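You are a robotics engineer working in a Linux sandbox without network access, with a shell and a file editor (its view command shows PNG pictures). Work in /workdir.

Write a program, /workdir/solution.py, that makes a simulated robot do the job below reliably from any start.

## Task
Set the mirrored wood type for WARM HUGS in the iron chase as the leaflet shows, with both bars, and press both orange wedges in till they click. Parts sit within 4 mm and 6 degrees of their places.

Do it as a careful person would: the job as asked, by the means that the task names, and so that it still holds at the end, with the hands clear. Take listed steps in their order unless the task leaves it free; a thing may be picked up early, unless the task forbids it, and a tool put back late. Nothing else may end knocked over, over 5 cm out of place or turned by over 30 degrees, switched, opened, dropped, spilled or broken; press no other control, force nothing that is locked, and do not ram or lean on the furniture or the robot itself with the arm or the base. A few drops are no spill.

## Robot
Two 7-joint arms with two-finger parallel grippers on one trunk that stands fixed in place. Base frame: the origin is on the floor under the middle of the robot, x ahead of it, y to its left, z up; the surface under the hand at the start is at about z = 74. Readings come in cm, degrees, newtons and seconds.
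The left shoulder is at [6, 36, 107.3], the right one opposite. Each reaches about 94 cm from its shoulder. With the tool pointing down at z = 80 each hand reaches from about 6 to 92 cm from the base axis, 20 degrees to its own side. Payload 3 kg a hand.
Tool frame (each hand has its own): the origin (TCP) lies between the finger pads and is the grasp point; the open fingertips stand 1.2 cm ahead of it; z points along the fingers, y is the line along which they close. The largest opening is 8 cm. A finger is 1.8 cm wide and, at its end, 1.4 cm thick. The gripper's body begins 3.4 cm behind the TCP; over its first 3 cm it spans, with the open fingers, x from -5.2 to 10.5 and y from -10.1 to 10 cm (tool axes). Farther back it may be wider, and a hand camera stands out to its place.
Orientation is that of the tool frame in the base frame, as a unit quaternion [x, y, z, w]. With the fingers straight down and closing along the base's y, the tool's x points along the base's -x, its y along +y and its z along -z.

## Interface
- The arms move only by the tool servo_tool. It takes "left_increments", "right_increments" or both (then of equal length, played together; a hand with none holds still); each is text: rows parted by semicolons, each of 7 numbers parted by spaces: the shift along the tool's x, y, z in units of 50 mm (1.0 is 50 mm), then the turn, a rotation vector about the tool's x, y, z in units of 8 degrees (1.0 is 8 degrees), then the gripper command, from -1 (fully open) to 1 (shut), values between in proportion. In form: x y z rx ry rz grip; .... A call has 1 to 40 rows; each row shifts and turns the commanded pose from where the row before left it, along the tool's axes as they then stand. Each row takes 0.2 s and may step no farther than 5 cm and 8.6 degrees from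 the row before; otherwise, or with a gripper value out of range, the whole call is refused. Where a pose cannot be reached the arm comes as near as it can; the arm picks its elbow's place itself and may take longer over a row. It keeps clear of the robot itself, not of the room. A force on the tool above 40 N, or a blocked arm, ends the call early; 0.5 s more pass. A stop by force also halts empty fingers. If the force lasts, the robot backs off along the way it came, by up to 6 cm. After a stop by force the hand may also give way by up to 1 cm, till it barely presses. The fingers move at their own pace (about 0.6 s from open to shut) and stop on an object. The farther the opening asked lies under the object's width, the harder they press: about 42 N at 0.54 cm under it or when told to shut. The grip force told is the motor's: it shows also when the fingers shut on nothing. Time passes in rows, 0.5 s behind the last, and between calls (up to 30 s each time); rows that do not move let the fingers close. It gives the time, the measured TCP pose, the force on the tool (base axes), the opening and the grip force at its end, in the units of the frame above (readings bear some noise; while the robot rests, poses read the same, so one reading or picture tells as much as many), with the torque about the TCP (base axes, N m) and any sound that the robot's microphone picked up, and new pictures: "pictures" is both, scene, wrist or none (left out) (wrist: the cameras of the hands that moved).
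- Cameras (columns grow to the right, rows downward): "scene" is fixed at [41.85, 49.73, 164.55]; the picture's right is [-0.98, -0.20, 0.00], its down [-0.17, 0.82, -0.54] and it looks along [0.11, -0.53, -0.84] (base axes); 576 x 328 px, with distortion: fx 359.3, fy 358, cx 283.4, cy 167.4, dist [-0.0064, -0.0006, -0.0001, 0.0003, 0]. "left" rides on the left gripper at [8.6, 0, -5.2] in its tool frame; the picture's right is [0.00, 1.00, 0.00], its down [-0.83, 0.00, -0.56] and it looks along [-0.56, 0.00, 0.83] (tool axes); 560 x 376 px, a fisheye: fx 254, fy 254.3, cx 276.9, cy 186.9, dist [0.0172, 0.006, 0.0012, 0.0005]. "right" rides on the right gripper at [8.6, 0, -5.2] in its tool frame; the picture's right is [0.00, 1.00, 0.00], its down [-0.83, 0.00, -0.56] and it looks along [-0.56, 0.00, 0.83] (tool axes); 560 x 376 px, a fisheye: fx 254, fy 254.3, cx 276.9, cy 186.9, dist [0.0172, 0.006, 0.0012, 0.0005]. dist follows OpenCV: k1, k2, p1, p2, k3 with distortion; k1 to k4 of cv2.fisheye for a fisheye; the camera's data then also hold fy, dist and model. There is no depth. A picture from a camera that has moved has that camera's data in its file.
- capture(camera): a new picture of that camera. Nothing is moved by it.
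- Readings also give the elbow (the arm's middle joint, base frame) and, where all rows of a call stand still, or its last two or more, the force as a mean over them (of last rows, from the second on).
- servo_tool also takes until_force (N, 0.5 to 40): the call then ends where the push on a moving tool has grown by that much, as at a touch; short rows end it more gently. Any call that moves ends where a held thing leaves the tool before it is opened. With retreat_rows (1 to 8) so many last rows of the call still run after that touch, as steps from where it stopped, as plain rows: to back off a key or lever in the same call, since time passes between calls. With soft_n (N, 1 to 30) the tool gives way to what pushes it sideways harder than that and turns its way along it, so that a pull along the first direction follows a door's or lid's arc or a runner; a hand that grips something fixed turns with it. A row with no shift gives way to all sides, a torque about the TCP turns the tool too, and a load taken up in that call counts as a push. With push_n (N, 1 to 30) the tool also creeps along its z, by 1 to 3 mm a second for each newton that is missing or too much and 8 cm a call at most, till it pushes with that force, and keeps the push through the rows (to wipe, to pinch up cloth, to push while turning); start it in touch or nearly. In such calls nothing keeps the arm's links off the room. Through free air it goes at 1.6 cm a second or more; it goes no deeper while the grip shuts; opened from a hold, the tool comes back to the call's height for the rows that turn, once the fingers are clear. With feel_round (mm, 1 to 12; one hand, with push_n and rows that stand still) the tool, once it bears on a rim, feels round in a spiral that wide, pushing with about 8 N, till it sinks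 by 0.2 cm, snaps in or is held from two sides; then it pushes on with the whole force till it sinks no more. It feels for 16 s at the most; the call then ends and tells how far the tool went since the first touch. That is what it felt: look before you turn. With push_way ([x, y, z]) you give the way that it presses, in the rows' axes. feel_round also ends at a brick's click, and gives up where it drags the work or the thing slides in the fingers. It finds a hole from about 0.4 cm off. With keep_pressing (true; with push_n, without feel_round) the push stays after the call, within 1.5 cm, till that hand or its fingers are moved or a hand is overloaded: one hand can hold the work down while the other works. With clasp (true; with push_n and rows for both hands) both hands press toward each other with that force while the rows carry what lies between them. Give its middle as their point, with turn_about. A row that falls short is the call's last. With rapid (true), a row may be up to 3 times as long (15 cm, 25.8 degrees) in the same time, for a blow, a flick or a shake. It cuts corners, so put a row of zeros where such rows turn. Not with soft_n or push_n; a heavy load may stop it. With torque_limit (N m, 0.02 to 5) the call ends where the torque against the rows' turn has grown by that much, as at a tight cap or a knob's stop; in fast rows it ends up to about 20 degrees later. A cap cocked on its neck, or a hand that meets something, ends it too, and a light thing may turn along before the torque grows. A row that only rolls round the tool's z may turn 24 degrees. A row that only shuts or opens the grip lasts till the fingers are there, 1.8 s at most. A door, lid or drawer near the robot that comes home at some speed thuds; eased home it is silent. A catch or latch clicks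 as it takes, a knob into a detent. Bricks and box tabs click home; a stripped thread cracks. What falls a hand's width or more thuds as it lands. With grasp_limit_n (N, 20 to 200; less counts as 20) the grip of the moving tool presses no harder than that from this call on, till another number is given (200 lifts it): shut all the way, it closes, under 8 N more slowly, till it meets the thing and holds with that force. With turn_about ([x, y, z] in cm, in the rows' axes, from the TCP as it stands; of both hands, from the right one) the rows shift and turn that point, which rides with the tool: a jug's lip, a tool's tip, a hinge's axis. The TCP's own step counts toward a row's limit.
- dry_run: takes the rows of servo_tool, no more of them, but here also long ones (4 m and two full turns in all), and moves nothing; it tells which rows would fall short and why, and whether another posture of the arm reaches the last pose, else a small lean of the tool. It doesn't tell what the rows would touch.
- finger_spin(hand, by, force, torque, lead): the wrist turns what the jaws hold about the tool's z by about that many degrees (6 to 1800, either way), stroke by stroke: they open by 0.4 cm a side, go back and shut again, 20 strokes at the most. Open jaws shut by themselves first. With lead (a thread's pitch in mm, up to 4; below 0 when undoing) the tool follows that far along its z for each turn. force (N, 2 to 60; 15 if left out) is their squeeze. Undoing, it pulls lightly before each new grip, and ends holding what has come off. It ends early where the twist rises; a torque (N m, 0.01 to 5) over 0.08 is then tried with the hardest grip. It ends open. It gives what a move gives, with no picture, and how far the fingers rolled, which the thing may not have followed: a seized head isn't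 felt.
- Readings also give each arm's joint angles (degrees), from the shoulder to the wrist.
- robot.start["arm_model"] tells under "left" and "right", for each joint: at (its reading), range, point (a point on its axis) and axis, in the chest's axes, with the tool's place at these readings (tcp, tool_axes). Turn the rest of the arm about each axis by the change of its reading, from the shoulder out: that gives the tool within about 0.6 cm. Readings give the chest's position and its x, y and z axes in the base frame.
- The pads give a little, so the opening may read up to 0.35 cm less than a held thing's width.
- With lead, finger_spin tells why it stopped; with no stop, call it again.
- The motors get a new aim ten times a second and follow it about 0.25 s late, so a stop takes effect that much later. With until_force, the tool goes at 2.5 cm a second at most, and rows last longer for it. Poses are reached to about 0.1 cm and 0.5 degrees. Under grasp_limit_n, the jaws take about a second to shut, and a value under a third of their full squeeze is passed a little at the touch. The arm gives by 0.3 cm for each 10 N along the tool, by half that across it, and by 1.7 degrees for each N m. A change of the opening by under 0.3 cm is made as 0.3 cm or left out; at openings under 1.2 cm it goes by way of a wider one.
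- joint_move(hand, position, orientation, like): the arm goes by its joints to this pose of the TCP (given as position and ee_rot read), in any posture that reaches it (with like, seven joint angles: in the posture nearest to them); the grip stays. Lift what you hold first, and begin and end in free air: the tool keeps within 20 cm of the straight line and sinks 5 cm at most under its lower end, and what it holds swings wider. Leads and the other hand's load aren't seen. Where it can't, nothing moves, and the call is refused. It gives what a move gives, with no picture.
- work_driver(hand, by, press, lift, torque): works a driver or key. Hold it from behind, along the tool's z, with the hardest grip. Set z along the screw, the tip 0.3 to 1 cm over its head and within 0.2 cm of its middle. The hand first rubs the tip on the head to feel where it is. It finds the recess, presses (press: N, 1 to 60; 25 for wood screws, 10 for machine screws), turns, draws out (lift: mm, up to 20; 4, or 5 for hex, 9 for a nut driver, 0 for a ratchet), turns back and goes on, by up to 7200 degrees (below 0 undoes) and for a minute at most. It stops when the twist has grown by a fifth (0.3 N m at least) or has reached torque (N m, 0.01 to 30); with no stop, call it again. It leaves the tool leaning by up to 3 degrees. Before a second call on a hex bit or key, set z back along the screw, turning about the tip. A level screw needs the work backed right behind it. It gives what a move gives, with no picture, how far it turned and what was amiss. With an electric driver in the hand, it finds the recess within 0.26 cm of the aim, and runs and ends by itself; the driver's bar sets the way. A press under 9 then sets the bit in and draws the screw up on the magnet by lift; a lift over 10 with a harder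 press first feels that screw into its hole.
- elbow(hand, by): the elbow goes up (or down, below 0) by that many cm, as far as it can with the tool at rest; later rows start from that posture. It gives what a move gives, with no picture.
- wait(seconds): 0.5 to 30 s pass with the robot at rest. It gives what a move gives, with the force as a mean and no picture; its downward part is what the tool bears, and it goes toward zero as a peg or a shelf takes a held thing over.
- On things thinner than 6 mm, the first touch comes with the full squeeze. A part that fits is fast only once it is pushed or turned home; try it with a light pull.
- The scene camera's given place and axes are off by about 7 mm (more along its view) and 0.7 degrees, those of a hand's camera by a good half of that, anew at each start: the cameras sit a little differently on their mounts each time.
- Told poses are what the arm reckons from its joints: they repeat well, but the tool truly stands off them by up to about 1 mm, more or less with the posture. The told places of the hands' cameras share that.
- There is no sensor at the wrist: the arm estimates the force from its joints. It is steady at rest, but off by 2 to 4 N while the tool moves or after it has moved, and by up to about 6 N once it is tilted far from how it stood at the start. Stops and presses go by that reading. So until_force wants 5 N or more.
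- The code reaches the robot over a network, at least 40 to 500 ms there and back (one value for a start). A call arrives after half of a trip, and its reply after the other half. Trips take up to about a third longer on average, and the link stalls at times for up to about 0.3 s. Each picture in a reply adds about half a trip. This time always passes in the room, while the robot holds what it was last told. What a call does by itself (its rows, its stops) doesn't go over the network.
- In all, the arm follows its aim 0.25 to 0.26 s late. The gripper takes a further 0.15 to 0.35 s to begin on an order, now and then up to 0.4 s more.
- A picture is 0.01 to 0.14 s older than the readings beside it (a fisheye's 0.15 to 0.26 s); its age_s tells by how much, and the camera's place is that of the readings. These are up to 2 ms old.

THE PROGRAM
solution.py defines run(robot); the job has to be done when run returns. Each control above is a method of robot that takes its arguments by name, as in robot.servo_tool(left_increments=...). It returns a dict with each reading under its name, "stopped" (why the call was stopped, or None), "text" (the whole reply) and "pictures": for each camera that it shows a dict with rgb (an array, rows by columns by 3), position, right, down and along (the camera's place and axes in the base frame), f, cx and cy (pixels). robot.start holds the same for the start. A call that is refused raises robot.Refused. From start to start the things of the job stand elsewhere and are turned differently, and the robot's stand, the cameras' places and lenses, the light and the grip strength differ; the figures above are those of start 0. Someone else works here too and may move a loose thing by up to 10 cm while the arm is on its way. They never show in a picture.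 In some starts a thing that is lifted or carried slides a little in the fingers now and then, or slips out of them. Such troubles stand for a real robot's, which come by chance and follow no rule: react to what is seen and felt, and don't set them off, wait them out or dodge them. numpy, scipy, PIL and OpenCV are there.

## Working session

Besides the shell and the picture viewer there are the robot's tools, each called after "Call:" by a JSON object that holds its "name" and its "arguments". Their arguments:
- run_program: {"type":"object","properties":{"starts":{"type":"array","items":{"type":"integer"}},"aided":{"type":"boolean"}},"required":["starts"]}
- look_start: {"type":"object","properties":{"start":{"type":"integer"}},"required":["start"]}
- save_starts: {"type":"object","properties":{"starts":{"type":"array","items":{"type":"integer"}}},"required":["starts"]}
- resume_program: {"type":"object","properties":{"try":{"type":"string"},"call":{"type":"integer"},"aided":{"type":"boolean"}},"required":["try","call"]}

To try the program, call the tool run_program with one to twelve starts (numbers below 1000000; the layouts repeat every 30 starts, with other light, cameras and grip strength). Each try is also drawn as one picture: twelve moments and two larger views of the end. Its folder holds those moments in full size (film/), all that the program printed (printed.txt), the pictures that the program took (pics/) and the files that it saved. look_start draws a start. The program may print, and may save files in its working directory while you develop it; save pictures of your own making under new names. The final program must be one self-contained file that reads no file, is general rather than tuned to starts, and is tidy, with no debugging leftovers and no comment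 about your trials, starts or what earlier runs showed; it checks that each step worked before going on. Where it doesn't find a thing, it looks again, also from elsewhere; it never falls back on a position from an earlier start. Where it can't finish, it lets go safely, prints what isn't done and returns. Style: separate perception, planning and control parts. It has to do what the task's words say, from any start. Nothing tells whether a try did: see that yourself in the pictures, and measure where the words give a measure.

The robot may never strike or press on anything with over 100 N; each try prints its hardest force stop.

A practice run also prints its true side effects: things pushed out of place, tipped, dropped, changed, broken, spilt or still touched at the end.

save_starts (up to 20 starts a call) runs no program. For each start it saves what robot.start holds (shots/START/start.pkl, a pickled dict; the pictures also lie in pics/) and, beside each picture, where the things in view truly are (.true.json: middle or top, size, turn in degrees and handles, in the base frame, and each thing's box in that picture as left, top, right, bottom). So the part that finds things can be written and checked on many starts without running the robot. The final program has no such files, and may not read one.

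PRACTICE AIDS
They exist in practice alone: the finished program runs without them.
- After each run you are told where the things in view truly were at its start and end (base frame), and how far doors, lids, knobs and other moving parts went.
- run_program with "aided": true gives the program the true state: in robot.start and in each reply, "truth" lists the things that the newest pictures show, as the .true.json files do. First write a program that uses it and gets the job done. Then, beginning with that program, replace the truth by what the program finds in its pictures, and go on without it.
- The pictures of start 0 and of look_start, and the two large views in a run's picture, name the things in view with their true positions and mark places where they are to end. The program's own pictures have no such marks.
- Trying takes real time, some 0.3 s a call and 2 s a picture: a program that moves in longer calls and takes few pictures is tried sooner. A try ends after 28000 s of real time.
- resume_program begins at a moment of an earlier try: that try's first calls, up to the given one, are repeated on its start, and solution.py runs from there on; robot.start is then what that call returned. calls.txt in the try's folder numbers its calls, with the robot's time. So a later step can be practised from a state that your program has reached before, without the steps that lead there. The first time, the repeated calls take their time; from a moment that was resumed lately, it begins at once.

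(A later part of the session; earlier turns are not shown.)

View /workdir/tmp/a.png

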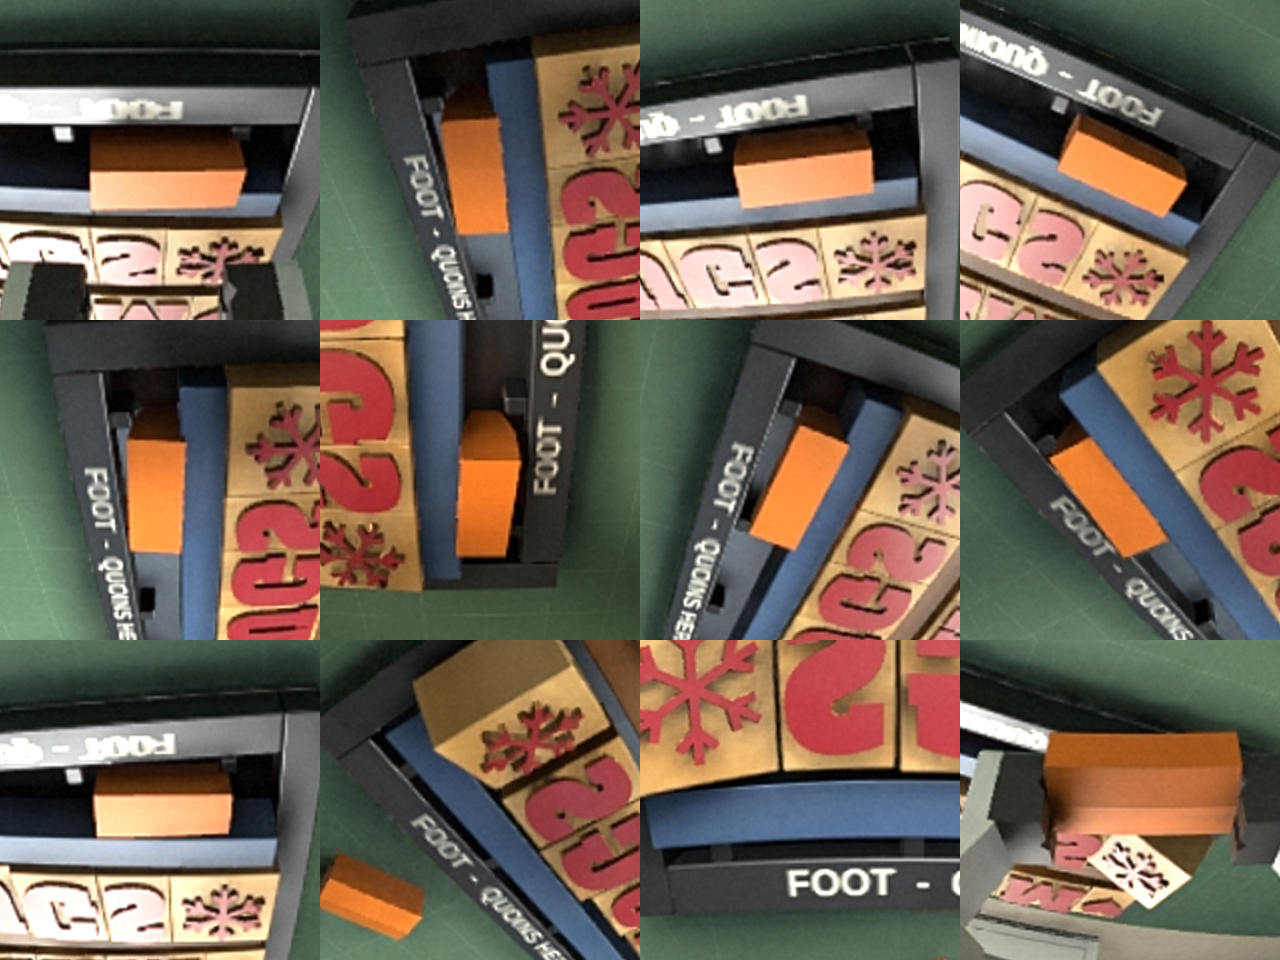

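```bash
cd /workdir && grep -h "SET .* wedge" runs/01[6-9]*/log.txt runs/020*/log.txt | cut -c1-170 | awk '{$1="";print}' | sort -k5 | head -120; grep -h "TWO" runs/020*/log.txt | cut -c1-130 | sort -k3,4
```

```text
 SET right wedge 0.70 [ 0. 0.01 -0.01] [-0.05 -0.19 1.27] vs truth [ 0.11 -0.08 -0.11] yaw 0.2 tilt 0/0
 SET left wedge 0.75 [ 0.01 -0.08 -0.01] [ 0.04 -0.13 0.37] vs truth [ 0.13 -0.04 -0.17] yaw 0.6 tilt 0/0
 SET left wedge 0.75 [ 0.01 -0.11 0.01] [ 0.25 -2.57 0.22] vs truth [ 0.08 -0.1 0.01] yaw 0.3 tilt 2/0
 SET left wedge 0.74 [ 0.01 -0.13 0.1 ] [-1.94 -2.36 -0.92] vs truth [ 0.11 -0.06 -0.06] yaw -1.8 tilt 3/0
 SET right wedge 0.68 [ 0.01 0.12 -0.01] [ 0.06 -0.07 0.41] vs truth [ 0.09 -0.04 -0.15] yaw 0.4 tilt 0/0
 SET right wedge 0.69 [ 0.02 -0.05 0.01] [-0.02 0.08 1.9 ] vs truth [ 0.16 -0.04 -0.02] yaw -0.0 tilt 0/0
 SET left wedge 0.76 [ 0.02 -0.08 -0.01] [ 0.02 -0.2 0.19] vs truth [ 0.19 -0.09 -0.16] yaw 0.2 tilt 0/0
 SET left wedge 0.77 [ 0.03 -0.01 0.04] [ 1.05 -2.05 1.45] vs truth [ 0.07 -0.01 0.01] yaw 0.5 tilt 2/0
 SET left wedge 0.82 [ 0.04 -0.1 0.04] [ 0.52 -2.81 1.67] vs truth [ 0.11 -0.08 -0.02] yaw 0.6 tilt 3/0
 SET left wedge 0.70 [ 0.04 0.1 -0.02] [-0.19 -0.14 -0.06] vs truth [ 0.22 0.12 -0.06] yaw -0.1 tilt 0/0
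 SET right wedge 0.71 [ 0.04 0.16 -0. ] [-0.04 -0.1 -0.55] vs truth [ 0.13 0.08 -0.15] yaw 0.2 tilt 0/0
 SET right wedge 0.71 [ 0.05 -0.03 0.02] [-0.51 -2.51 -0.23] vs truth [ 0.22 -0.05 -0.05] yaw -0.2 tilt 3/0
 SET right wedge 0.74 [ 0.05 -0.07 -0.01] [ 0.07 -0.1 -0.09] vs truth [ 0.2 -0.05 -0.19] yaw 1.1 tilt 0/0
 SET left wedge 0.66 [ 0.05 -0.1 -0.01] [-0.04 -0.07 1.25] vs truth [ 0.11 -0.03 -0.08] yaw 0.2 tilt 0/0
 SET left wedge 0.71 [ 0.05 -0.11 -0. ] [-0.04 -0.03 1.44] vs truth [ 0.18 -0.08 -0.13] yaw 0.5 tilt 0/0
 SET right wedge 0.66 [ 0.06 -0. 0. ] [-0.03 -0.01 0.06] vs truth [ 0.11 0.01 -0.13] yaw -0.9 tilt 0/0
 SET right wedge 0.69 [ 0.06 -0.01 0. ] [-0.07 -0.07 1.1 ] vs truth [ 0.15 -0.02 -0.15] yaw 0.1 tilt 0/0
 SET left wedge 0.73 [ 0.06 -0.05 -0. ] [ 0.08 -0.14 0.52] vs truth [ 0.13 -0.06 -0.04] yaw -0.4 tilt 0/0
 SET left wedge 0.72 [ 0.06 -0.06 -0.01] [ 0.02 -0.13 -0.32] vs truth [ 0.22 -0.07 -0.15] yaw 0.3 tilt 0/0
 SET left wedge 0.68 [ 0.06 -0.06 -0.02] [-0.07 -0.22 -0.36] vs truth [ 0.14 0.04 -0.11] yaw -0.2 tilt 0/0
 SET left wedge 0.71 [ 0.06 -0.1 -0.02] [-0.08 -0.23 0.19] vs truth [ 0.04 -0.04 -0.16] yaw 0.1 tilt 0/0
 SET left wedge 0.76 [ 0.06 -0.1 0.05] [-0. -3.33 0.54] vs truth [ 0.18 -0.05 -0.09] yaw -0.5 tilt 3/0
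 SET right wedge 0.76 [ 0.07 -0.03 0.01] [ 0.17 -2.44 -0.25] vs truth [ 0.15 -0.07 -0.11] yaw 0.1 tilt 2/0
 SET right wedge 0.67 [ 0.07 -0.06 -0.01] [-0.09 -0.23 0.44] vs truth [ 0.12 -0.11 -0.22] yaw -0.8 tilt 0/0
 SET left wedge 0.63 [ 0.07 -0.08 -0.03] [-0.13 -0.25 -0.82] vs truth [ 0.06 -0.11 -0.23] yaw -0.6 tilt 0/0
 SET left wedge 0.76 [ 0.07 -0.09 0.02] [ 0. -3.37 0.23] vs truth [ 0.19 -0.08 -0.08] yaw 0.2 tilt 3/0
 SET right wedge 0.72 [ 0.07 -0.1 -0.01] [ 0.07 -0.04 -0.23] vs truth [ 0.1 -0.05 -0.1 ] yaw 0.3 tilt 0/0
 SET right wedge 0.67 [ 0.07 0. -0. ] [ 0. -0.05 -0.11] vs truth [ 0.16 -0.03 -0.1 ] yaw -0.1 tilt 0/0
 SET right wedge 0.66 [ 0.07 0.1 -0.01] [ 0.13 -0.02 -0.56] vs truth [ 0.14 0.05 -0.12] yaw 0.5 tilt 0/0
 SET right wedge 0.75 [ 0.08 -0.01 0.01] [-0.1 -0.04 -1.07] vs truth [ 0.15 -0.05 -0.08] yaw 0.1 tilt 0/0
 SET right wedge 0.76 [ 0.08 -0.02 0.01] [ 0.05 -2.9 -0.43] vs truth [ 0.22 -0.03 -0.1 ] yaw 0.7 tilt 3/0
 SET right wedge 0.67 [ 0.08 -0.05 -0.01] [ 0.09 -0.05 0.35] vs truth [ 0.09 -0.1 -0.16] yaw 0.0 tilt 0/0
 SET left wedge 0.72 [ 0.08 -0.06 0.01] [ 0.25 -0.17 1.59] vs truth [ 0.22 0.03 -0.17] yaw -0.1 tilt 0/0
 SET left wedge 0.72 [ 0.08 -0.07 -0. ] [ 0.11 -2.39 0.45] vs truth [ 0.16 -0.06 -0.15] yaw -0.0 tilt 2/0
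 SET left wedge 0.70 [ 0.08 -0.09 -0.01] [-0.08 -0.07 1.69] vs truth [ 0.21 -0.13 -0.16] yaw -0.3 tilt 0/0
 SET right wedge 0.70 [ 0.08 0.09 -0.01] [ 0.06 -0.09 0.26] vs truth [ 0.09 0.03 -0.17] yaw -0.4 tilt 0/0
 SET left wedge 0.72 [ 0.09 -0.02 -0.01] [-0.06 -0.15 0.07] vs truth [ 0.13 0.05 -0.09] yaw 0.3 tilt 0/0
 SET right wedge 0.72 [ 0.1 -0.04 0.04] [ 0.52 -4.34 0.72] vs truth [ 0.22 -0. 0.01] yaw -0.1 tilt 4/0
 SET right wedge 0.75 [ 0.1 -0.05 0.02] [-0.14 -3.06 -0.04] vs truth [ 0.09 -0. -0.1 ] yaw -0.0 tilt 3/0
 SET left wedge 0.78 [ 0.1 -0.06 0.03] [ 0.61 -4.01 0.39] vs truth [ 0.14 -0.16 -0.04] yaw 0.4 tilt 4/0
 SET right wedge 0.69 [ 0.1 0.09 -0.01] [-0. -0.16 -0.39] vs truth [ 0.14 0.06 -0.19] yaw 0.1 tilt 0/0
 SET left wedge 0.65 [ 0.11 -0.03 0.03] [ 0.93 -4.82 0.12] vs truth [ 0.14 -0.06 -0.17] yaw 1.2 tilt 5/0
 SET left wedge 0.73 [ 0.11 -0.09 0.02] [ 0.19 -4.11 -0.04] vs truth [ 0.15 -0.11 -0.11] yaw 0.5 tilt 4/0
 SET left wedge 0.69 [ 0.12 -0.12 0.04] [ 0.6 -3.48 1.61] vs truth [ 0.12 -0.21 -0.03] yaw 0.7 tilt 4/0
 SET right wedge 0.65 [ 0.15 -0.02 0.02] [ 0.41 -4.69 1.12] vs truth [ 0.24 -0.06 -0.16] yaw 0.3 tilt 5/0
 SET left wedge 0.66 [-0. 0.07 0. ] [ 0.06 -0.07 0.56] vs truth [ 0.09 0.05 -0.17] yaw 0.5 tilt 0/0
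 SET left wedge 0.69 [-0. 0.12 -0.02] [-0.05 -0.19 -0.25] vs truth [ 0.15 0.04 -0.15] yaw -0.2 tilt 0/0
 SET right wedge 0.71 [-0.01 0.08 0.01] [-0.15 -0.1 -0.6 ] vs truth [ 0.1 0.02 -0.07] yaw -0.7 tilt 0/0
 SET left wedge 0.72 [-0.03 -0.04 0.01] [0.07 0.07 0.02] vs truth [ 0.31 0.02 -0.01] yaw 0.0 tilt 0/0
 SET left wedge 0.53 [-0.05 -0.04 -0.01] [ 0.15 -0.19 -0.13] vs truth [-0. 0.11 -0.18] yaw -0.9 tilt 0/0
 SET left wedge 0.67 [-0.05 -0.04 -0.01] [-0.07 -0.04 0.1 ] vs truth [ 0.09 0.01 -0.1 ] yaw -1.1 tilt 0/0
 SET left wedge 0.70 [-0.05 -0.05 -0.01] [ 0.06 -0.16 -0.02] vs truth [ 0.02 -0.01 -0.05] yaw -0.0 tilt 0/0
 SET right wedge 0.63 [-0.05 0.02 -0.02] [ 0.12 -0.09 0.01] vs truth [ 0.02 -0.01 -0.15] yaw 1.2 tilt 0/0
 SET right wedge 0.60 [-0.05 0.02 -0.02] [ 0.12 -0.12 -0.72] vs truth [ 0.04 -0.01 -0.17] yaw 0.4 tilt 0/0
 SET right wedge 0.64 [-0.05 0.03 -0.01] [ 0.13 -0.05 0.4 ] vs truth [ 0.05 -0.02 -0.15] yaw 1.5 tilt 0/0
 SET left wedge 0.52 [-0.06 -0.03 -0. ] [ 0.14 -0.17 0.07] vs truth [-0.01 0.11 -0.17] yaw -0.7 tilt 0/0
 SET left wedge 0.72 [-0.06 -0.05 0.21] [ 0.51 -2.17 -1.32] vs truth [0.01 0.03 0.08] yaw 0.5 tilt 2/0
 SET left wedge 0.72 [-0.06 -0.07 -0.01] [ 0.04 -0.15 -0.33] vs truth [ 0.01 -0.01 -0.13] yaw -0.4 tilt 0/0
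 SET left wedge 0.53 [-0.06 -0.07 0.01] [ 0.13 -0.05 -0.52] vs truth [ 0.02 0.08 -0.15] yaw -1.4 tilt 0/0
 SET left wedge 0.47 [-0.06 -0.42 0. ] [ 0.12 -0.09 -0.77] vs truth [-0.02 -0.26 -0.15] yaw -1.5 tilt 0/0
 SET right wedge 0.61 [-0.06 0.02 -0.01] [ 0.12 -0.07 0.07] vs truth [ 0.01 -0. -0.16] yaw 1.1 tilt 0/0
 SET left wedge 0.49 [-0.06 0.02 -0.01] [ 0.14 -0.2 -0.07] vs truth [-0. 0.16 -0.17] yaw -0.8 tilt 0/0
 SET right wedge 0.62 [-0.06 0.03 -0.02] [ 0.12 -0.14 0.56] vs truth [ 0.03 -0.01 -0.17] yaw 1.7 tilt 0/0
 SET right wedge 0.61 [-0.06 0.03 -0.03] [ 0.14 -0.19 -0.08] vs truth [-0. -0. -0.19] yaw 1.1 tilt 0/0
 SET right wedge 0.68 [-0.06 0.05 -0.02] [ 0.1 -0.12 0.97] vs truth [ 0.06 0.04 -0.06] yaw 0.3 tilt 0/0
 SET right wedge 0.75 [-0.07 -0. -0.01] [ 0.09 -0.07 0.39] vs truth [-0.01 -0.05 -0.19] yaw 0.3 tilt 0/0
 SET left wedge 0.68 [-0.07 -0.01 -0.01] [ 0.01 -0.16 -0.64] vs truth [-0.06 0. -0.12] yaw -0.9 tilt 0/0
 SET left wedge 0.65 [-0.07 -0.01 0. ] [ 0.09 -0.07 -0.3 ] vs truth [-0.03 0.04 -0.19] yaw -0.4 tilt 0/0
 SET left wedge 0.70 [-0.07 -0.03 0.01] [ 0.09 0.04 -0.06] vs truth [0.13 0.19 0.07] yaw 0.1 tilt 0/0
 SET left wedge 0.51 [-0.07 -0.04 0. ] [ 0.13 -0.07 -0.23] vs truth [-0.01 0.14 -0.16] yaw -1.2 tilt 0/0
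 SET left wedge 0.53 [-0.07 -0.06 -0.01] [ 0.14 -0.19 -0.29] vs truth [-0.04 0.11 -0.19] yaw -1.1 tilt 0/0
 SET right wedge 0.76 [-0.07 0.02 -0.02] [ 0.05 -0.16 -0.35] vs truth [ 0.01 -0.04 -0.05] yaw 0.7 tilt 0/0
 SET right wedge 0.63 [-0.07 0.02 -0.03] [ 0.14 -0.2 -0.15] vs truth [ 0.02 -0.03 -0.17] yaw 1.1 tilt 0/0
 SET right wedge 0.63 [-0.07 0.03 -0.03] [ 0.14 -0.19 0.08] vs truth [ 0.01 -0.02 -0.18] yaw 1.3 tilt 0/0
 SET right wedge 0.74 [-0.07 0.04 -0.01] [ 0.03 -0.09 0.23] vs truth [-0.02 -0.05 -0.18] yaw -0.3 tilt 0/0
 SET right wedge 0.67 [-0.07 0.04 -0.02] [ 0.08 -0.13 1.5 ] vs truth [ 0.04 0.04 -0.09] yaw 0.8 tilt 0/0
 SET right wedge 0.59 [-0.07 0.04 -0.02] [ 0.15 -0.17 0.06] vs truth [ 0.02 -0.02 -0.17] yaw 1.3 tilt 0/0
 SET right wedge 0.64 [-0.07 0.06 -0.02] [ 0.09 -0.15 1.37] vs truth [ 0.04 0.01 -0.08] yaw 0.7 tilt 0/0
 SET right wedge 0.68 [-0.08 -0.03 0. ] [-0.09 -0.03 0.39] vs truth [ 0.02 -0.05 -0.01] yaw 0.0 tilt 0/0
 SET left wedge 0.54 [-0.08 -0.05 -0. ] [ 0.12 -0.13 0.36] vs truth [-0. 0.12 -0.17] yaw -0.5 tilt 0/0
 SET left wedge 0.76 [-0.08 0.01 0.19] [-0.23 -1.62 1.62] vs truth [-0.01 0.01 0.06] yaw -0.5 tilt 2/0
 SET right wedge 0.75 [-0.08 0.04 -0.01] [ 0.04 -0.06 -0.04] vs truth [-0.01 -0.03 -0.08] yaw -0.6 tilt 0/0
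 SET right wedge 0.71 [-0.08 0.04 0. ] [ 0.08 0.07 -0.53] vs truth [ 0.11 0.07 -0.02] yaw -0.4 tilt 0/0
 SET right wedge 0.78 [-0.08 0.06 -0.01] [-0. -0.16 0.1 ] vs truth [-0.02 -0.02 -0.21] yaw 0.8 tilt 0/0
 SET right wedge 0.68 [-0.08 0.06 -0.02] [ 0.08 -0.15 1.35] vs truth [ 0.06 0.05 -0.08] yaw 0.6 tilt 0/0
 SET right wedge 0.66 [-0.09 -0.03 0. ] [-0.07 -0.04 0.75] vs truth [ 0.01 -0.08 -0.1 ] yaw 0.5 tilt 0/0
 SET left wedge 0.68 [-0.09 -0.03 0.01] [ 0.08 0.07 -0.64] vs truth [ 0.19 0.1 -0.02] yaw -0.5 tilt 0/0
 SET left wedge 0.63 [-0.09 0. 0.06] [-0.38 3.52 0.44] vs truth [-0.03 0.1 -0.02] yaw -0.3 tilt 4/0
 SET right wedge 0.68 [-0.09 0.02 -0. ] [ 0.09 0.04 -0.28] vs truth [0.13 0.14 0.07] yaw -0.1 tilt 0/0
 SET right wedge 0.70 [-0.09 0.04 -0.01] [ 0.04 -0.15 -0.59] vs truth [-0.02 -0.1 -0.13] yaw 0.4 tilt 0/0
 SET right wedge 0.66 [-0.09 0.06 -0.02] [ 0.08 -0.14 -0.19] vs truth [ 0.03 0.05 -0.09] yaw -0.8 tilt 0/0
 SET right wedge 0.80 [-0.1 0.03 -0.01] [ 0. -0.16 -0.12] vs truth [-0.03 -0.05 -0.12] yaw 0.6 tilt 0/0
 SET right wedge 0.74 [-0.1 0.03 -0.01] [ 0.1 -0.08 0.53] vs truth [ 0.01 -0.03 -0.1 ] yaw 0.4 tilt 0/0
 SET left wedge 0.67 [-0.11 -0.06 0.04] [ 0.44 2.97 -0.21] vs truth [ 0.01 -0.04 -0.14] yaw 0.3 tilt 3/0
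 SET left wedge 0.69 [-0.11 0.01 0.03] [-1.57 3.15 -0.04] vs truth [-0. 0.03 -0.17] yaw -0.3 tilt 4/0
 SET right wedge 0.81 [-0.11 0.02 0.19] [-0.36 -1.29 0.77] vs truth [ 0.06 -0.05 0.04] yaw 0.1 tilt 1/0
 SET right wedge 0.67 [-0.11 0.03 -0.02] [ 0.06 -0.14 0.95] vs truth [0.07 0.05 0.01] yaw 0.3 tilt 0/0
 SET left wedge 0.71 [-0.12 -0.07 0.04] [0.44 3.57 0.51] vs truth [0.03 0.02 0.04] yaw -0.8 tilt 4/0
 SET left wedge 0.67 [-0.13 -0.02 0.05] [ 0.27 3.46 -0.16] vs truth [-0.07 0.01 -0.03] yaw 0.3 tilt 4/0
 SET right wedge 0.69 [-0.16 0.06 0.27] [ 1.55 -1.58 0.71] vs truth [-0.05 0. 0.15] yaw 0.8 tilt 2/0
 SET left wedge 0.78 [-0.21 -0. 0.32] [ 1.83 -2.03 0.98] vs truth [-0.15 -0.01 0.14] yaw 0.8 tilt 3/0
 SET left wedge 0.73 [-0.22 -0.09 0.36] [-1.47 -2. -0.6 ] vs truth [-0.09 0.03 0.2 ] yaw -1.7 tilt 2/0
 SET left wedge 0.65 [-0.29 -0.19 1.06] [ 2.71 11.31 0.54] vs truth [-0.21 -0.1 1. ] yaw -0.4 tilt 12/0
 SET left wedge 0.65 [-0.3 -0.13 1.01] [ 0.19 10.95 0.2 ] vs truth [-0.2 -0.04 0.93] yaw -0.5 tilt 11/0
 SET left wedge 0.64 [-0.3 -0.14 0.99] [ 0.4 10.85 0.03] vs truth [-0.23 -0.09 0.91] yaw -0.7 tilt 11/0
 SET left wedge 0.66 [-0.32 -0.16 1.13] [ 0.91 11.11 0.33] vs truth [-0.25 -0.08 1.05] yaw -0.4 tilt 11/0
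 SET left wedge 0.65 [-0.32 -0.21 1.13] [ 0.41 11.3 0.18] vs truth [-0.19 -0.1 1.14] yaw -0.5 tilt 11/0
 SET left wedge 0.64 [-0.35 -0.2 0.55] [-0.51 12.11 0.45] vs truth [-0.27 -0.04 0.39] yaw -0.3 tilt 12/0
 SET left wedge 0.66 [-0.37 -0.18 0.58] [ 3.28 12.41 -0.03] vs truth [-0.27 -0.15 0.48] yaw -0.6 tilt 13/0
 SET right wedge 0.76 [0.01 0.11 0.07] [ 1.24 -3.15 1.07] vs truth [ 0.13 -0.01 0.01] yaw 0.9 tilt 3/0
 SET right wedge 0.72 [0.01 0.12 0. ] [ 0.08 0.07 -0.12] vs truth [ 0.26 0.12 -0. ] yaw -0.0 tilt 0/0
 SET right wedge 0.76 [0.02 0.11 0.09] [ 2.5 -2.45 0.4 ] vs truth [ 0.14 0.1 -0.02] yaw 1.3 tilt 3/0
 SET right wedge 0.77 [0.03 0.14 0.04] [ 0.99 -2.48 -0.16] vs truth [ 0.11 -0.01 -0.06] yaw 1.1 tilt 3/0
 SET left wedge 0.73 [0.05 0.05 0.08] [ 1.46 -3.45 0.01] vs truth [0.18 0.04 0.02] yaw 1.1 tilt 4/0
 SET left wedge 0.71 [0.06 0.02 0.03] [-0.04 -2.91 -0.5 ] vs truth [ 0.12 0.06 -0.12] yaw -0.9 tilt 3/0
 SET right wedge 0.75 [0.06 0.09 0. ] [ 0.01 0.04 -1.43] vs truth [ 0.13 0.11 -0.08] yaw 0.5 tilt 0/0
 SET right wedge 0.73 [0.07 0.1 0.06] [ 1.25 -2.61 -1.2 ] vs truth [ 0.17 0.13 -0.05] yaw 1.5 tilt 3/0
 SET left wedge 0.74 [0.08 0.09 0. ] [-0.25 -2.6 -0.03] vs truth [ 0.11 0.08 -0.13] yaw -0.1 tilt 2/0
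 SET right wedge 0.76 [0.08 0.14 0.04] [ 0.35 -4.17 -0.39] vs truth [ 0.12 -0.01 -0.11] yaw 0.6 tilt 4/0
 SET left wedge 0.73 [0.09 0.08 0.04] [ 0.55 -3.58 0.08] vs truth [ 0.24 0.02 -0.02] yaw 0.9 tilt 4/0
 668.9 TWO G 0.74 [49.22 -3.04 76.44] vs truth [0.02 0.06 0.24] yaw -131.4 tilt 91/90
 589.7 TWO H 0.88 [67.56  8.07 76.02] vs truth [ 0.06 -0.03 -0.08] yaw -0.2 tilt 0/0
 417.0 TWO S 0.78 [64.64  1.31 76.76] vs truth [-0.06  0.01  0.06] yaw 179.9 tilt 90/90
 567.4 TWO fir 0.70 [58.76  1.1  76.87] vs truth [0.06 0.1  0.07] yaw -1.7 tilt 66/63
 699.2 TWO foot stick 0.93 [44.29  6.07 75.45] vs truth [-0.01 -0.03  0.05] yaw -0.3 tilt 2/0
 703.9 TWO foot stick 0.82 [ 62.44 -12.02  75.41] vs truth [ 0.04 -0.02  0.01] yaw 0.1 tilt 0/0
 727.2 TWO foot stick 0.91 [54.37  8.6  77.04] vs truth [-0.03  0.    0.04] yaw 0.1 tilt 2/0
 735.6 TWO foot stick 0.85 [61.43 -1.23 76.55] vs truth [ 0.03 -0.03 -0.05] yaw -0.6 tilt 48/53
 736.1 TWO foot stick 0.86 [65.64 14.31 76.83] vs truth [ 0.04 -0.09  0.03] yaw -0.4 tilt 92/90
 757.4 TWO foot stick 0.82 [56.79  7.35 76.33] vs truth [ 0.09  0.15 -0.17] yaw -0.0 tilt 5/5
 761.3 TWO foot stick 0.73 [61.58 -1.58 76.42] vs truth [-0.02  0.02 -0.08] yaw -0.2 tilt 5/5
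 833.8 TWO foot stick 0.93 [ 54.25 -26.55  75.45] vs truth [0.15 0.05 0.05] yaw 0.2 tilt 0/0
 835.2 TWO foot stick 0.75 [62.21 15.52 76.34] vs truth [ 0.01 -0.08  0.04] yaw 0.2 tilt 13/167
 871.6 TWO foot stick 0.84 [56.9   7.93 75.7 ] vs truth [ 0.1  -0.07 -0.1 ] yaw -0.4 tilt 0/0
 932.1 TWO foot stick 0.81 [45.89 -2.63 76.65] vs truth [-0.01 -0.03  0.05] yaw 0.2 tilt 129/50
 951.6 TWO foot stick 0.96 [ 44.24 -10.75  75.47] vs truth [0.04 0.05 0.07] yaw -0.5 tilt 0/0
 958.1 TWO foot stick 0.80 [46.21 -2.35 76.49] vs truth [ 0.01  0.05 -0.01] yaw 0.1 tilt 121/58
 996.9 TWO foot stick 0.66 [52.07 -4.12 76.18] vs truth [-0.03 -0.02  0.78] yaw 0.2 tilt 4/0
1017.6 TWO foot stick 0.80 [46.18 -2.5  76.45] vs truth [-0.02 -0.1  -0.05] yaw 0.1 tilt 122/58
1019.2 TWO foot stick 0.89 [52.7  -4.11 75.49] vs truth [-0.   -0.01  0.09] yaw 0.2 tilt 0/0
1038.6 TWO foot stick 0.83 [46.17 -2.49 76.44] vs truth [-0.03 -0.09 -0.06] yaw 0.1 tilt 58/58
1069.3 TWO foot stick 0.82 [46.18 -2.5  76.56] vs truth [-0.02 -0.1   0.06] yaw 0.0 tilt 122/58
1099.4 TWO foot stick 0.85 [46.19 -2.36 76.58] vs truth [-0.01  0.04  0.08] yaw 0.1 tilt 122/58
1131.4 TWO foot stick 0.83 [46.2  -2.38 76.57] vs truth [0.   0.02 0.07] yaw 0.1 tilt 122/58
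1154.2 TWO foot stick 0.81 [46.18 -2.47 76.77] vs truth [-0.02 -0.07  0.27] yaw -0.0 tilt 121/58
1198.6 TWO foot stick 0.78 [46.55 -2.68 76.54] vs truth [ 0.05 -0.08  0.34] yaw -0.3 tilt 86/90
1229.1 TWO foot stick 0.84 [46.52 -4.12 76.28] vs truth [ 0.02 -0.02 -0.02] yaw -0.1 tilt 91/90
1338.3 TWO foot stick 0.73 [40.49 -1.83 75.76] vs truth [-0.01  0.07  0.36] yaw -0.1 tilt 3/180
 927.4 TWO left wedge 0.31 [56.07 14.58 78.57] vs truth [0.17 1.98 2.27] yaw 1.3 tilt 11/5
 945.3 TWO left wedge 0.47 [55.59 12.52 77.1 ] vs truth [-0.31 -0.08  0.8 ] yaw 3.2 tilt 77/5
 980.0 TWO left wedge 0.53 [55.66 12.74 76.64] vs truth [-0.24  0.14  0.34] yaw -0.3 tilt 146/6
 984.1 TWO left wedge 0.85 [65.85 15.55 77.18] vs truth [0.05 0.05 0.08] yaw -0.2 tilt 24/24
1003.1 TWO left wedge 0.62 [55.7  12.63 76.72] vs truth [-0.1   0.03  0.52] yaw -0.7 tilt 152/3
1606.9 TWO left wedge 0.73 [45.57  2.61 76.79] vs truth [-0.03 -0.09  0.09] yaw -0.1 tilt 25/24
 562.0 TWO reglet 0.46 [61.18 -1.46 76.54] vs truth [-0.12 -0.16  0.04] yaw -0.3 tilt 6/5
 447.4 TWO reglet 0.68 [60.68  8.87 76.62] vs truth [ 0.08 -0.03  0.12] yaw -0.4 tilt 5/5
 457.6 TWO reglet 0.73 [59.5  -1.47 76.46] vs truth [ 0.   -0.17  0.26] yaw -0.4 tilt 85/90
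 282.2 TWO reglet 0.81 [46.62 41.83 75.44] vs truth [0.02 0.03 0.04] yaw 0.2 tilt 0/0
 310.6 TWO reglet 0.83 [59.88  8.44 76.44] vs truth [-0.02  0.04 -0.06] yaw -0.3 tilt 5/5
 340.4 TWO reglet 0.84 [60.08  8.7  76.12] vs truth [-0.02  0.1  -0.08] yaw 0.3 tilt 90/90
 362.2 TWO reglet 0.87 [69.71 12.92 75.83] vs truth [ 0.01 -0.08  0.03] yaw 0.3 tilt 0/0
 327.4 TWO reglet 0.90 [63.23 -2.65 76.43] vs truth [-0.07 -0.05 -0.07] yaw -0.1 tilt 5/5
 334.5 TWO reglet 0.92 [52.7  30.06 75.42] vs truth [ 0.   -0.04  0.02] yaw 0.3 tilt 0/0
 370.2 TWO reglet 0.93 [58.31  8.63 76.13] vs truth [ 0.01  0.03 -0.07] yaw 0.4 tilt 93/90
 433.4 TWO reglet 0.94 [30.68  5.98 75.5 ] vs truth [-0.02 -0.12  0.1 ] yaw 0.0 tilt 2/0
 307.8 TWO reglet 0.96 [40.62 33.22 75.42] vs truth [0.02 0.02 0.02] yaw 0.5 tilt 0/0
 469.3 TWO reglet 0.97 [48.83  0.22 76.54] vs truth [0.03 0.02 0.04] yaw 0.3 tilt 5/5
 952.0 TWO right wedge 0.78 [60.63 -6.05 76.06] vs truth [ 0.03  0.05 -0.04] yaw 0.5 tilt 2/0
1018.8 TWO right wedge 0.78 [36.59 -9.17 74.75] vs truth [0.09 0.03 0.05] yaw -0.3 tilt 89/90
1104.2 TWO right wedge 0.58 [55.74  4.17 76.47] vs truth [-0.16 -0.13 -0.13] yaw 0.2 tilt 14/23
1108.1 TWO right wedge 0.89 [46.65  3.97 74.75] vs truth [ 0.05 -0.03  0.05] yaw 0.5 tilt 70/72
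1220.9 TWO right wedge 0.70 [55.82  3.87 76.23] vs truth [0.02 0.07 0.13] yaw 0.4 tilt 1/0
1605.0 TWO snowflake 0.79 [59.25 14.53 76.6 ] vs truth [0.05 0.03 0.  ] yaw -1.2 tilt 28/29
1488.3 TWO snowflake 0.81 [59.16 14.51 76.65] vs truth [-0.04  0.01  0.05] yaw -1.8 tilt 26/29
1531.3 TWO snowflake 0.81 [59.14 14.56 76.59] vs truth [-0.06  0.06 -0.01] yaw -0.8 tilt 27/29
1562.8 TWO snowflake 0.81 [59.18 14.52 76.61] vs truth [-0.02  0.02  0.01] yaw -1.9 tilt 27/29
1392.7 TWO snowflake 0.82 [59.15 14.55 76.61] vs truth [-0.05  0.05  0.01] yaw -1.3 tilt 28/29
1421.3 TWO snowflake 0.84 [59.14 14.48 76.6 ] vs truth [-0.06 -0.02 -0.  ] yaw -1.3 tilt 25/29
1623.2 TWO snowflake 0.84 [59.16 14.57 76.61] vs truth [-0.04  0.07  0.01] yaw -1.1 tilt 28/29
1337.7 TWO snowflake 0.85 [59.2  14.51 76.61] vs truth [0.   0.01 0.01] yaw -0.9 tilt 27/29
1377.1 TWO snowflake 0.85 [59.21 14.55 76.6 ] vs truth [0.01 0.05 0.  ] yaw -0.9 tilt 28/29
1459.0 TWO snowflake 0.85 [59.22 14.56 76.6 ] vs truth [ 0.02  0.06 -0.  ] yaw -0.8 tilt 28/29
```

```bash
cd /workdir && grep -n "foot stick" runs/020_start46/log.txt | cut -c1-200; grep -n -A8 "DRAG" runs/020_start46/log.txt runs/020_start56/log.txt runs/020_start31/log.txt | cut -c1-200; cat dev/t_two.py
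```

```text
96: 123.5 BENCH [45.75 -2.25 74.31] [35.  72.   0.6] [50.3  -2.1  75.01] [('right wedge', 0.9), ('S', 0.86), ('reglet', 0.87), ('M', 0.91), ('left wedge', 0.93), ('G', 0.9), ('heart', 0.9), ('H', 0.89
631: 893.1 SIGHT foot stick 0.98 13.44 [ 35.87 -13.34  75.45] 91.82 0.02 vs truth [0.07 0.16 0.05] yaw -0.2 tilt 0/0 [0.98, 0.48]
632: 893.1 PICK foot stick right set [ 35.86 -13.34  76.85] ([-0.02 -0.01  0.  ] 91.82) 0.00
643: 908.2 DROP foot stick [-0. -0.  0.] ([-1.1 -0.6  0.7] -95.00 50)
644: 908.2 SETBACK foot stick DRILL
652: 922.2 SIGHT foot stick 0.55 13.06 [45.68 -3.58 77.66] 84.45 93.16 vs truth [-0.22 -0.98  1.06] yaw -0.6 tilt 93/50 [0.55, 0.42]
658: 932.1 TWO foot stick 0.81 [45.89 -2.63 76.65] vs truth [-0.01 -0.03  0.05] yaw 0.2 tilt 129/50
659: 932.1 PICK foot stick right move [44.84 -9.5  78.54] ([ 8.89 -1.35  0.  ] 81.36) 90.27
663: 941.7 SETBACK foot stick the fingers missed the foot stick
669: 952.8 SIGHT foot stick 0.49 13.21 [46.38 -2.25 76.69] 87.20 9.90 vs truth [0.18 0.15 0.19] yaw 0.2 tilt 10/58 [0.49, 0.35]
673: 958.1 TWO foot stick 0.80 [46.21 -2.35 76.49] vs truth [ 0.01  0.05 -0.01] yaw 0.1 tilt 121/58
674: 958.1 SETBACK foot stick there is no way to take the foot stick
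686: 980.6 SIGHT foot stick 0.45 12.65 [45.78 -4.25 75.62] 85.98 90.00 vs truth [-0.42 -1.85 -0.88] yaw -1.0 tilt 90/58 [0.45, 0.29]
696: 996.0 SIGHT foot stick 0.62 12.45 [46.27 -2.36 76.55] 86.85 87.37 vs truth [0.07 0.04 0.05] yaw -0.1 tilt 87/58 [0.62, 0.6]
704:1009.0 SIGHT foot stick 0.60 13.05 [46.3  -2.31 76.66] 86.92 90.63 vs truth [0.1  0.09 0.16] yaw -0.1 tilt 91/58 [0.6, 0.59]
710:1017.6 TWO foot stick 0.80 [46.18 -2.5  76.45] vs truth [-0.02 -0.1  -0.05] yaw 0.1 tilt 122/58
711:1017.6 SETBACK foot stick there is no way to take the foot stick
717:1029.8 SIGHT foot stick 0.85 12.98 [46.18 -2.47 76.69] 86.99 58.26 vs truth [-0.02 -0.07  0.19] yaw -0.0 tilt 58/58 [0.85, 0.42]
723:1038.6 TWO foot stick 0.83 [46.17 -2.49 76.44] vs truth [-0.03 -0.09 -0.06] yaw 0.1 tilt 58/58
724:1038.6 SETBACK foot stick there is no way to take the foot stick
734:1059.1 SIGHT foot stick 0.62 13.05 [46.29 -2.35 76.78] 87.08 91.37 vs truth [0.09 0.05 0.28] yaw 0.1 tilt 91/58 [0.62, 0.55]
740:1069.3 TWO foot stick 0.82 [46.18 -2.5  76.56] vs truth [-0.02 -0.1   0.06] yaw 0.0 tilt 122/58
741:1069.3 SETBACK foot stick there is no way to take the foot stick
749:1089.5 SIGHT foot stick 0.86 12.98 [46.2  -2.36 76.58] 87.09 121.86 vs truth [0.   0.04 0.08] yaw 0.1 tilt 122/58 [0.86, 0.67]
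755:1099.4 TWO foot stick 0.85 [46.19 -2.36 76.58] vs truth [-0.01  0.04  0.08] yaw 0.1 tilt 122/58
756:1099.4 SETBACK foot stick there is no way to take the foot stick
768:1122.7 SIGHT foot stick 0.86 13.05 [46.22 -2.38 76.57] 87.05 121.72 vs truth [0.02 0.02 0.07] yaw 0.0 tilt 122/58 [0.86, 0.65]
774:1131.4 TWO foot stick 0.83 [46.2  -2.38 76.57] vs truth [0.   0.02 0.07] yaw 0.1 tilt 122/58
775:1131.4 SETBACK foot stick there is no way to take the foot stick
781:1144.4 SIGHT foot stick 0.84 12.84 [46.2  -2.47 76.77] 87.02 120.89 vs truth [-0.   -0.07  0.27] yaw 0.0 tilt 121/58 [0.84, 0.83]
787:1154.2 TWO foot stick 0.81 [46.18 -2.47 76.77] vs truth [-0.02 -0.07  0.27] yaw -0.0 tilt 121/58
790:1163.1 DRAG foot stick left [46.49 -2.47 78.48] [-0.1  -1.8   0.08]
801:1185.3 SIGHT foot stick 0.78 12.05 [46.62 -2.3  75.62] 89.90 90.02 vs truth [ 0.12  0.3  -0.58] yaw -0.1 tilt 90/90 [0.78, 0.55]
805:1189.9 SIGHT foot stick 0.73 13.77 [46.57 -2.57 76.54] 89.55 85.62 vs truth [0.07 0.03 0.34] yaw -0.5 tilt 86/90 [0.73, 0.49]
811:1198.6 TWO foot stick 0.78 [46.55 -2.68 76.54] vs truth [ 0.05 -0.08  0.34] yaw -0.3 tilt 86/90
812:1198.6 DRAG foot stick left [46.11 -2.65 78.3 ] [-0.01 -1.8   0.07]
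823:1224.0 SIGHT foot stick 0.79 12.95 [46.54 -4.11 76.31] 89.57 90.89 vs truth [ 0.04 -0.01  0.01] yaw -0.4 tilt 91/90 [0.79, 0.4]
827:1229.1 TWO foot stick 0.84 [46.52 -4.12 76.28] vs truth [ 0.02 -0.02 -0.02] yaw -0.1 tilt 91/90
828:1229.1 PICK foot stick right move [ 46.51 -11.13  77.72] ([10.25  0.84 -0.  ] 89.70) 65.27
835:1241.3 HOLD foot stick 0.94 [-0.19 -0.01  0.  ] [-0.   -0.31 -0.15] vs truth [ 0.09  0.15 -0.02] yaw -0.0 tilt 91/90
845:1258.2 SIGHT foot stick 0.96 13.70 [39.73 -4.68 75.2 ] 89.75 90.00 vs truth [ 0.03 -0.18 -0.  ] yaw -0.3 tilt 90/90 [0.96, 0.44]
846:1258.2 PICK foot stick left roll [39.75  1.12 76.25] ([ 0.02 -0.    0.  ] -90.25) 0.00
854:1268.9 HOLD foot stick 0.93 [-0.08  0.11 -0.01] [ 0.13 -0.6   0.46] vs truth [ 0.01 -0.27 -0.04] yaw 0.1 tilt 135/45
867:1291.5 HOLD foot stick 0.97 [-0.22 -0.06  0.  ] [-0.07 -0.31  0.23] vs truth [0.05 0.02 0.03] yaw -0.2 tilt 0/1
875:1302.7 SIGHT foot stick 0.97 13.52 [39.7  -2.13 75.45] 89.70 0.01 vs truth [0.1  0.17 0.05] yaw -0.3 tilt 0/0 [0.97, 0.49]
876:1302.7 PICK foot stick right set [39.7  -2.13 76.85] ([-0.01  0.    0.  ] 89.70) 0.00
887:1316.3 DROP foot stick [-3.    0.71  0.  ] ([-6.5  0.1 -0.5] -91.00 180)
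888:1316.3 SETBACK foot stick DRILL
896:1330.0 SIGHT foot stick 0.70 13.06 [40.44 -2.12 75.45] 88.93 0.03 vs truth [-0.06 -0.22  0.05] yaw -0.1 tilt 0/180 [0.7, 0.46]
902:1338.3 TWO foot stick 0.73 [40.49 -1.83 75.76] vs truth [-0.01  0.07  0.36] yaw -0.1 tilt 3/180
903:1338.3 PICK foot stick right set [40.57 -1.85 77.16] ([ 0.74  3.26 -0.  ] 88.90) 0.00
911:1349.6 HOLD foot stick 0.58 [ 0.04 -0.03  0.  ] [-0.09 -3.31 -0.4 ] vs truth [0.   0.06 0.33] yaw 0.3 tilt 4/178
929:1378.8 SET foot stick 0.89 [-0.07 -0.02  0.01] [-0.14  0.08  0.03] vs truth [0.02 0.   0.06] yaw 0.0 tilt 0/180
runs/020_start46/log.txt:790:1163.1 DRAG foot stick left [46.49 -2.47 78.48] [-0.1  -1.8   0.08]
runs/020_start46/log.txt-791-1166.9    . l [46.49 -2.47 79.98] [ 0.02 -0.09  0.1 ] 0.3 F [-0.5 -0.2  2. ] w 0.00 J 22/30/19 E 24/130    
runs/020_start46/log.txt-792-1170.2    . l [46.49 -2.47 77.78] [0.09 0.02 1.  ] 0.3 F [-2.1  1.8  3.7] w 0.00 J 23/32/18 E 24/130 6 stopped in row 13 (left hand): the force on the tool changed by as m
runs/020_start46/log.txt-793-1171.6    . l [46.5  -2.51 78.58] [0.1  0.05 0.19] 0.5 F [-3.2  3.   7.8] w 0.00 J 23/32/18 E 24/129    
runs/020_start46/log.txt-794-1174.3    . l [46.4  -4.3  78.66] [ 0.05  0.07 -0.02] 0.3 F [-1.1  4.   1.3] w 0.00 J 24/33/18 E 23/129    
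runs/020_start46/log.txt-795-1175.9    . l [46.4  -4.3  82.66] [ 0.05  0.06 -0.05] 0.3 F [-2.5  0.5 -0.5] w 0.00 J 23/28/21 E 24/131    
runs/020_start46/log.txt-796-1178.2    . l [46.43 -4.27 90.01] [-0.05  0.01  0.03] 0.3 F [-1.6  0.9  1.7] w 0.00 J 20/19/24 E 26/134    
runs/020_start46/log.txt-797-1181.0    . l [ 40.  42. 100.] [-0.04 -0.02  0.01] 0.3 F [ 0.1 -1.4  1.2] w 0.00 J -9/-31/0 E 34/138 UNWIND   
runs/020_start46/log.txt-798-1184.3    . r [46.09 -4.27 86.34] [-0.14  0.06 -0.  ] 0.3 F [-0.8  0.3 -2.6] w 7.95 J 19/14/17 E -28/135    
--
runs/020_start46/log.txt:812:1198.6 DRAG foot stick left [46.11 -2.65 78.3 ] [-0.01 -1.8   0.07]
runs/020_start46/log.txt-813-1206.2    . l [46.11 -2.65 79.8 ] [0.05 0.03 0.08] 0.3 F [-2.   1.5  0.6] w 0.00 J 39/28/3 E 21/131    
runs/020_start46/log.txt-814-1209.8    . l [46.11 -2.65 77.6 ] [ 0.06 -0.02  0.52] 0.3 F [-0.8  0.3  1.4] w 0.00 J 40/30/3 E 20/130 6 stopped in row 14 (left hand): the force on the tool changed by as
runs/020_start46/log.txt-815-1211.1    . l [46.11 -2.65 77.92] [0.05 0.01 0.2 ] 0.4 F [-1.7  0.9  5. ] w 0.00 J 40/30/3 E 20/130    
runs/020_start46/log.txt-816-1213.9    . l [46.1  -4.45 77.99] [0.05 0.09 0.21] 0.3 F [0.3 2.8 7.2] w 0.00 J 41/32/3 E 19/129    
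runs/020_start46/log.txt-817-1215.5    . l [46.1  -4.45 81.99] [0.02 0.02 0.01] 0.4 F [-2.   0.6  0.2] w 0.00 J 41/27/4 E 21/131    
runs/020_start46/log.txt-818-1217.2    . l [46.11 -4.44 90.01] [-0.1  -0.01  0.01] 0.4 F [-1.2  2.5  0.5] w 0.00 J 40/17/5 E 24/134    
runs/020_start46/log.txt-819-1220.0    . l [ 40.  42. 100.] [-0.01 -0.04  0.05] 0.2 F [-0.3 -1.5  2.2] w 0.00 J -9/-31/0 E 34/138 UNWIND   
runs/020_start46/log.txt-820-1223.0    . r [46.54 -4.48 86.1 ] [-0.08  0.03  0.03] 0.2 F [-1.7  0.4 -0.8] w 7.95 J 20/15/16 E -28/135    
--
runs/020_start56/log.txt:673:1028.6 DRAG foot stick left [52.7  -4.11 77.54] [-1.8  -0.04 -0.  ]
runs/020_start56/log.txt-674-1034.1    . l [52.7  -4.11 79.04] [ 0.22  0.   -0.17] 0.4 F [-0.1 -1.7  0.3] w 0.00 J 24/38/16 E 23/127    
runs/020_start56/log.txt-675-1037.6    . l [52.7  -4.11 76.84] [0.18 0.   0.67] 0.5 F [ 0.7 -0.4 -1. ] w 0.00 J 24/39/15 E 23/126 6 stopped in row 13 (left hand): the force on the tool changed by as m
runs/020_start56/log.txt-676-1039.2    . l [52.77 -4.11 77.32] [0.09 0.03 0.18] 0.4 F [-0.1  0.6  3.1] w 0.00 J 24/39/15 E 23/126    
runs/020_start56/log.txt-677-1042.0    . l [50.97 -4.15 77.32] [0.15 0.01 0.19] 0.6 F [ 2.4 -0.6  2. ] w 0.00 J 25/38/15 E 23/127    
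runs/020_start56/log.txt-678-1043.7    . l [50.97 -4.15 81.32] [ 0.01  0.03 -0.05] 0.5 F [-0.9 -1.3 -2.5] w 0.00 J 23/33/18 E 24/129    
runs/020_start56/log.txt-679-1048.5    . l [50.9  -4.15 84.99] [ 0.06  0.05 -0.01] 0.5 F [-0.7 -0.4  1.3] w 8.00 J 39/27/2 E 21/131    
runs/020_start56/log.txt-680-1049.6    . l [50.92 -4.13 84.99] [ 0.01  0.   -0.02] 0.3 F [-0.9 -0.3  0.9] w 8.00 J 39/27/2 E 21/131    
runs/020_start56/log.txt-681-1049.6 view 90 left
--
runs/020_start31/log.txt:286: 348.3 DRAG reglet left [60.08  8.65 77.91] [-1.8   0.02  0.  ]
runs/020_start31/log.txt-287- 353.2    . l [60.08  8.65 79.41] [-0.01 -0.11  0.11] 0.4 F [ 0.7 -0.9  1.4] w 0.00 J 14/35/12 E 28/128    
runs/020_start31/log.txt-288- 356.4    . l [60.08  8.65 77.21] [-0.04 -0.02  0.92] 0.3 F [ 1.7 -4.2  0. ] w 0.00 J 14/37/12 E 28/127 6 stopped in row 13 (left hand): the force on the tool changed by a
runs/020_start31/log.txt-289- 357.6    . l [60.08  8.61 77.93] [-0.02  0.01  0.19] 0.3 F [ 0.6 -3.8  3.8] w 0.00 J 14/37/12 E 28/127    
runs/020_start31/log.txt-290- 360.1    . l [58.28  8.63 77.93] [0.07 0.04 0.22] 0.2 F [ 2.1 -2.   3.6] w 0.00 J 14/35/12 E 27/128    
runs/020_start31/log.txt-291- 361.5    . l [58.28  8.63 81.93] [-0.09  0.08 -0.05] 0.2 F [-0.1 -1.8 -1.5] w 0.00 J 13/30/14 E 28/130    
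runs/020_start31/log.txt-292- 364.6    . l [58.28  8.72 85.62] [0.03 0.03 0.01] 0.0 F [ 0.3 -1.6 -0.4] w 8.01 J 29/25/-1 E 25/132    
runs/020_start31/log.txt-293- 365.4    . l [58.29  8.73 85.62] [ 0.02  0.05 -0.  ] 0.2 F [ 0.6 -1.2  0. ] w 8.01 J 29/25/-1 E 26/132    
runs/020_start31/log.txt-294- 365.4 view 50 left
exec(open('/workdir/dev/lib.py').read())
cases=[('018_start50',[124,126,139,140]),('019_start56',[89,91,94,104,121,122]),('019_start30',[107,109,112,122,173,174]),('019_start30',[178,181,182]),('019_start32',[123,125,126]),('019_start35',[112,114,115])]
name='right wedge'
for run,ns in cases:
    for n in ns:
        v,B=restore(run,n); B.notice(v,sought=name); s=B.sighting(name); LOG['truth']=v.truth
        if not s: print(run,n,'none'); continue
        sc,g=s.guesses[WEDGE][0]; print(run,n,'single %.2f'%sc,versus(name,g))
        k=0
        for m in ns:
            w,_=restore(run,m); a=angle_between(v.pose.p-g.p,w.pose.p-g.p)
            if a<28 or k>1: continue
            k+=1; t=time.time(); sc,p=triangulate([v,w],B,WEDGE,g)
            print('       +',m,'par %.0f'%a,'%.2f'%sc,versus(name,p),'%.1fs'%(time.time()-t))
```

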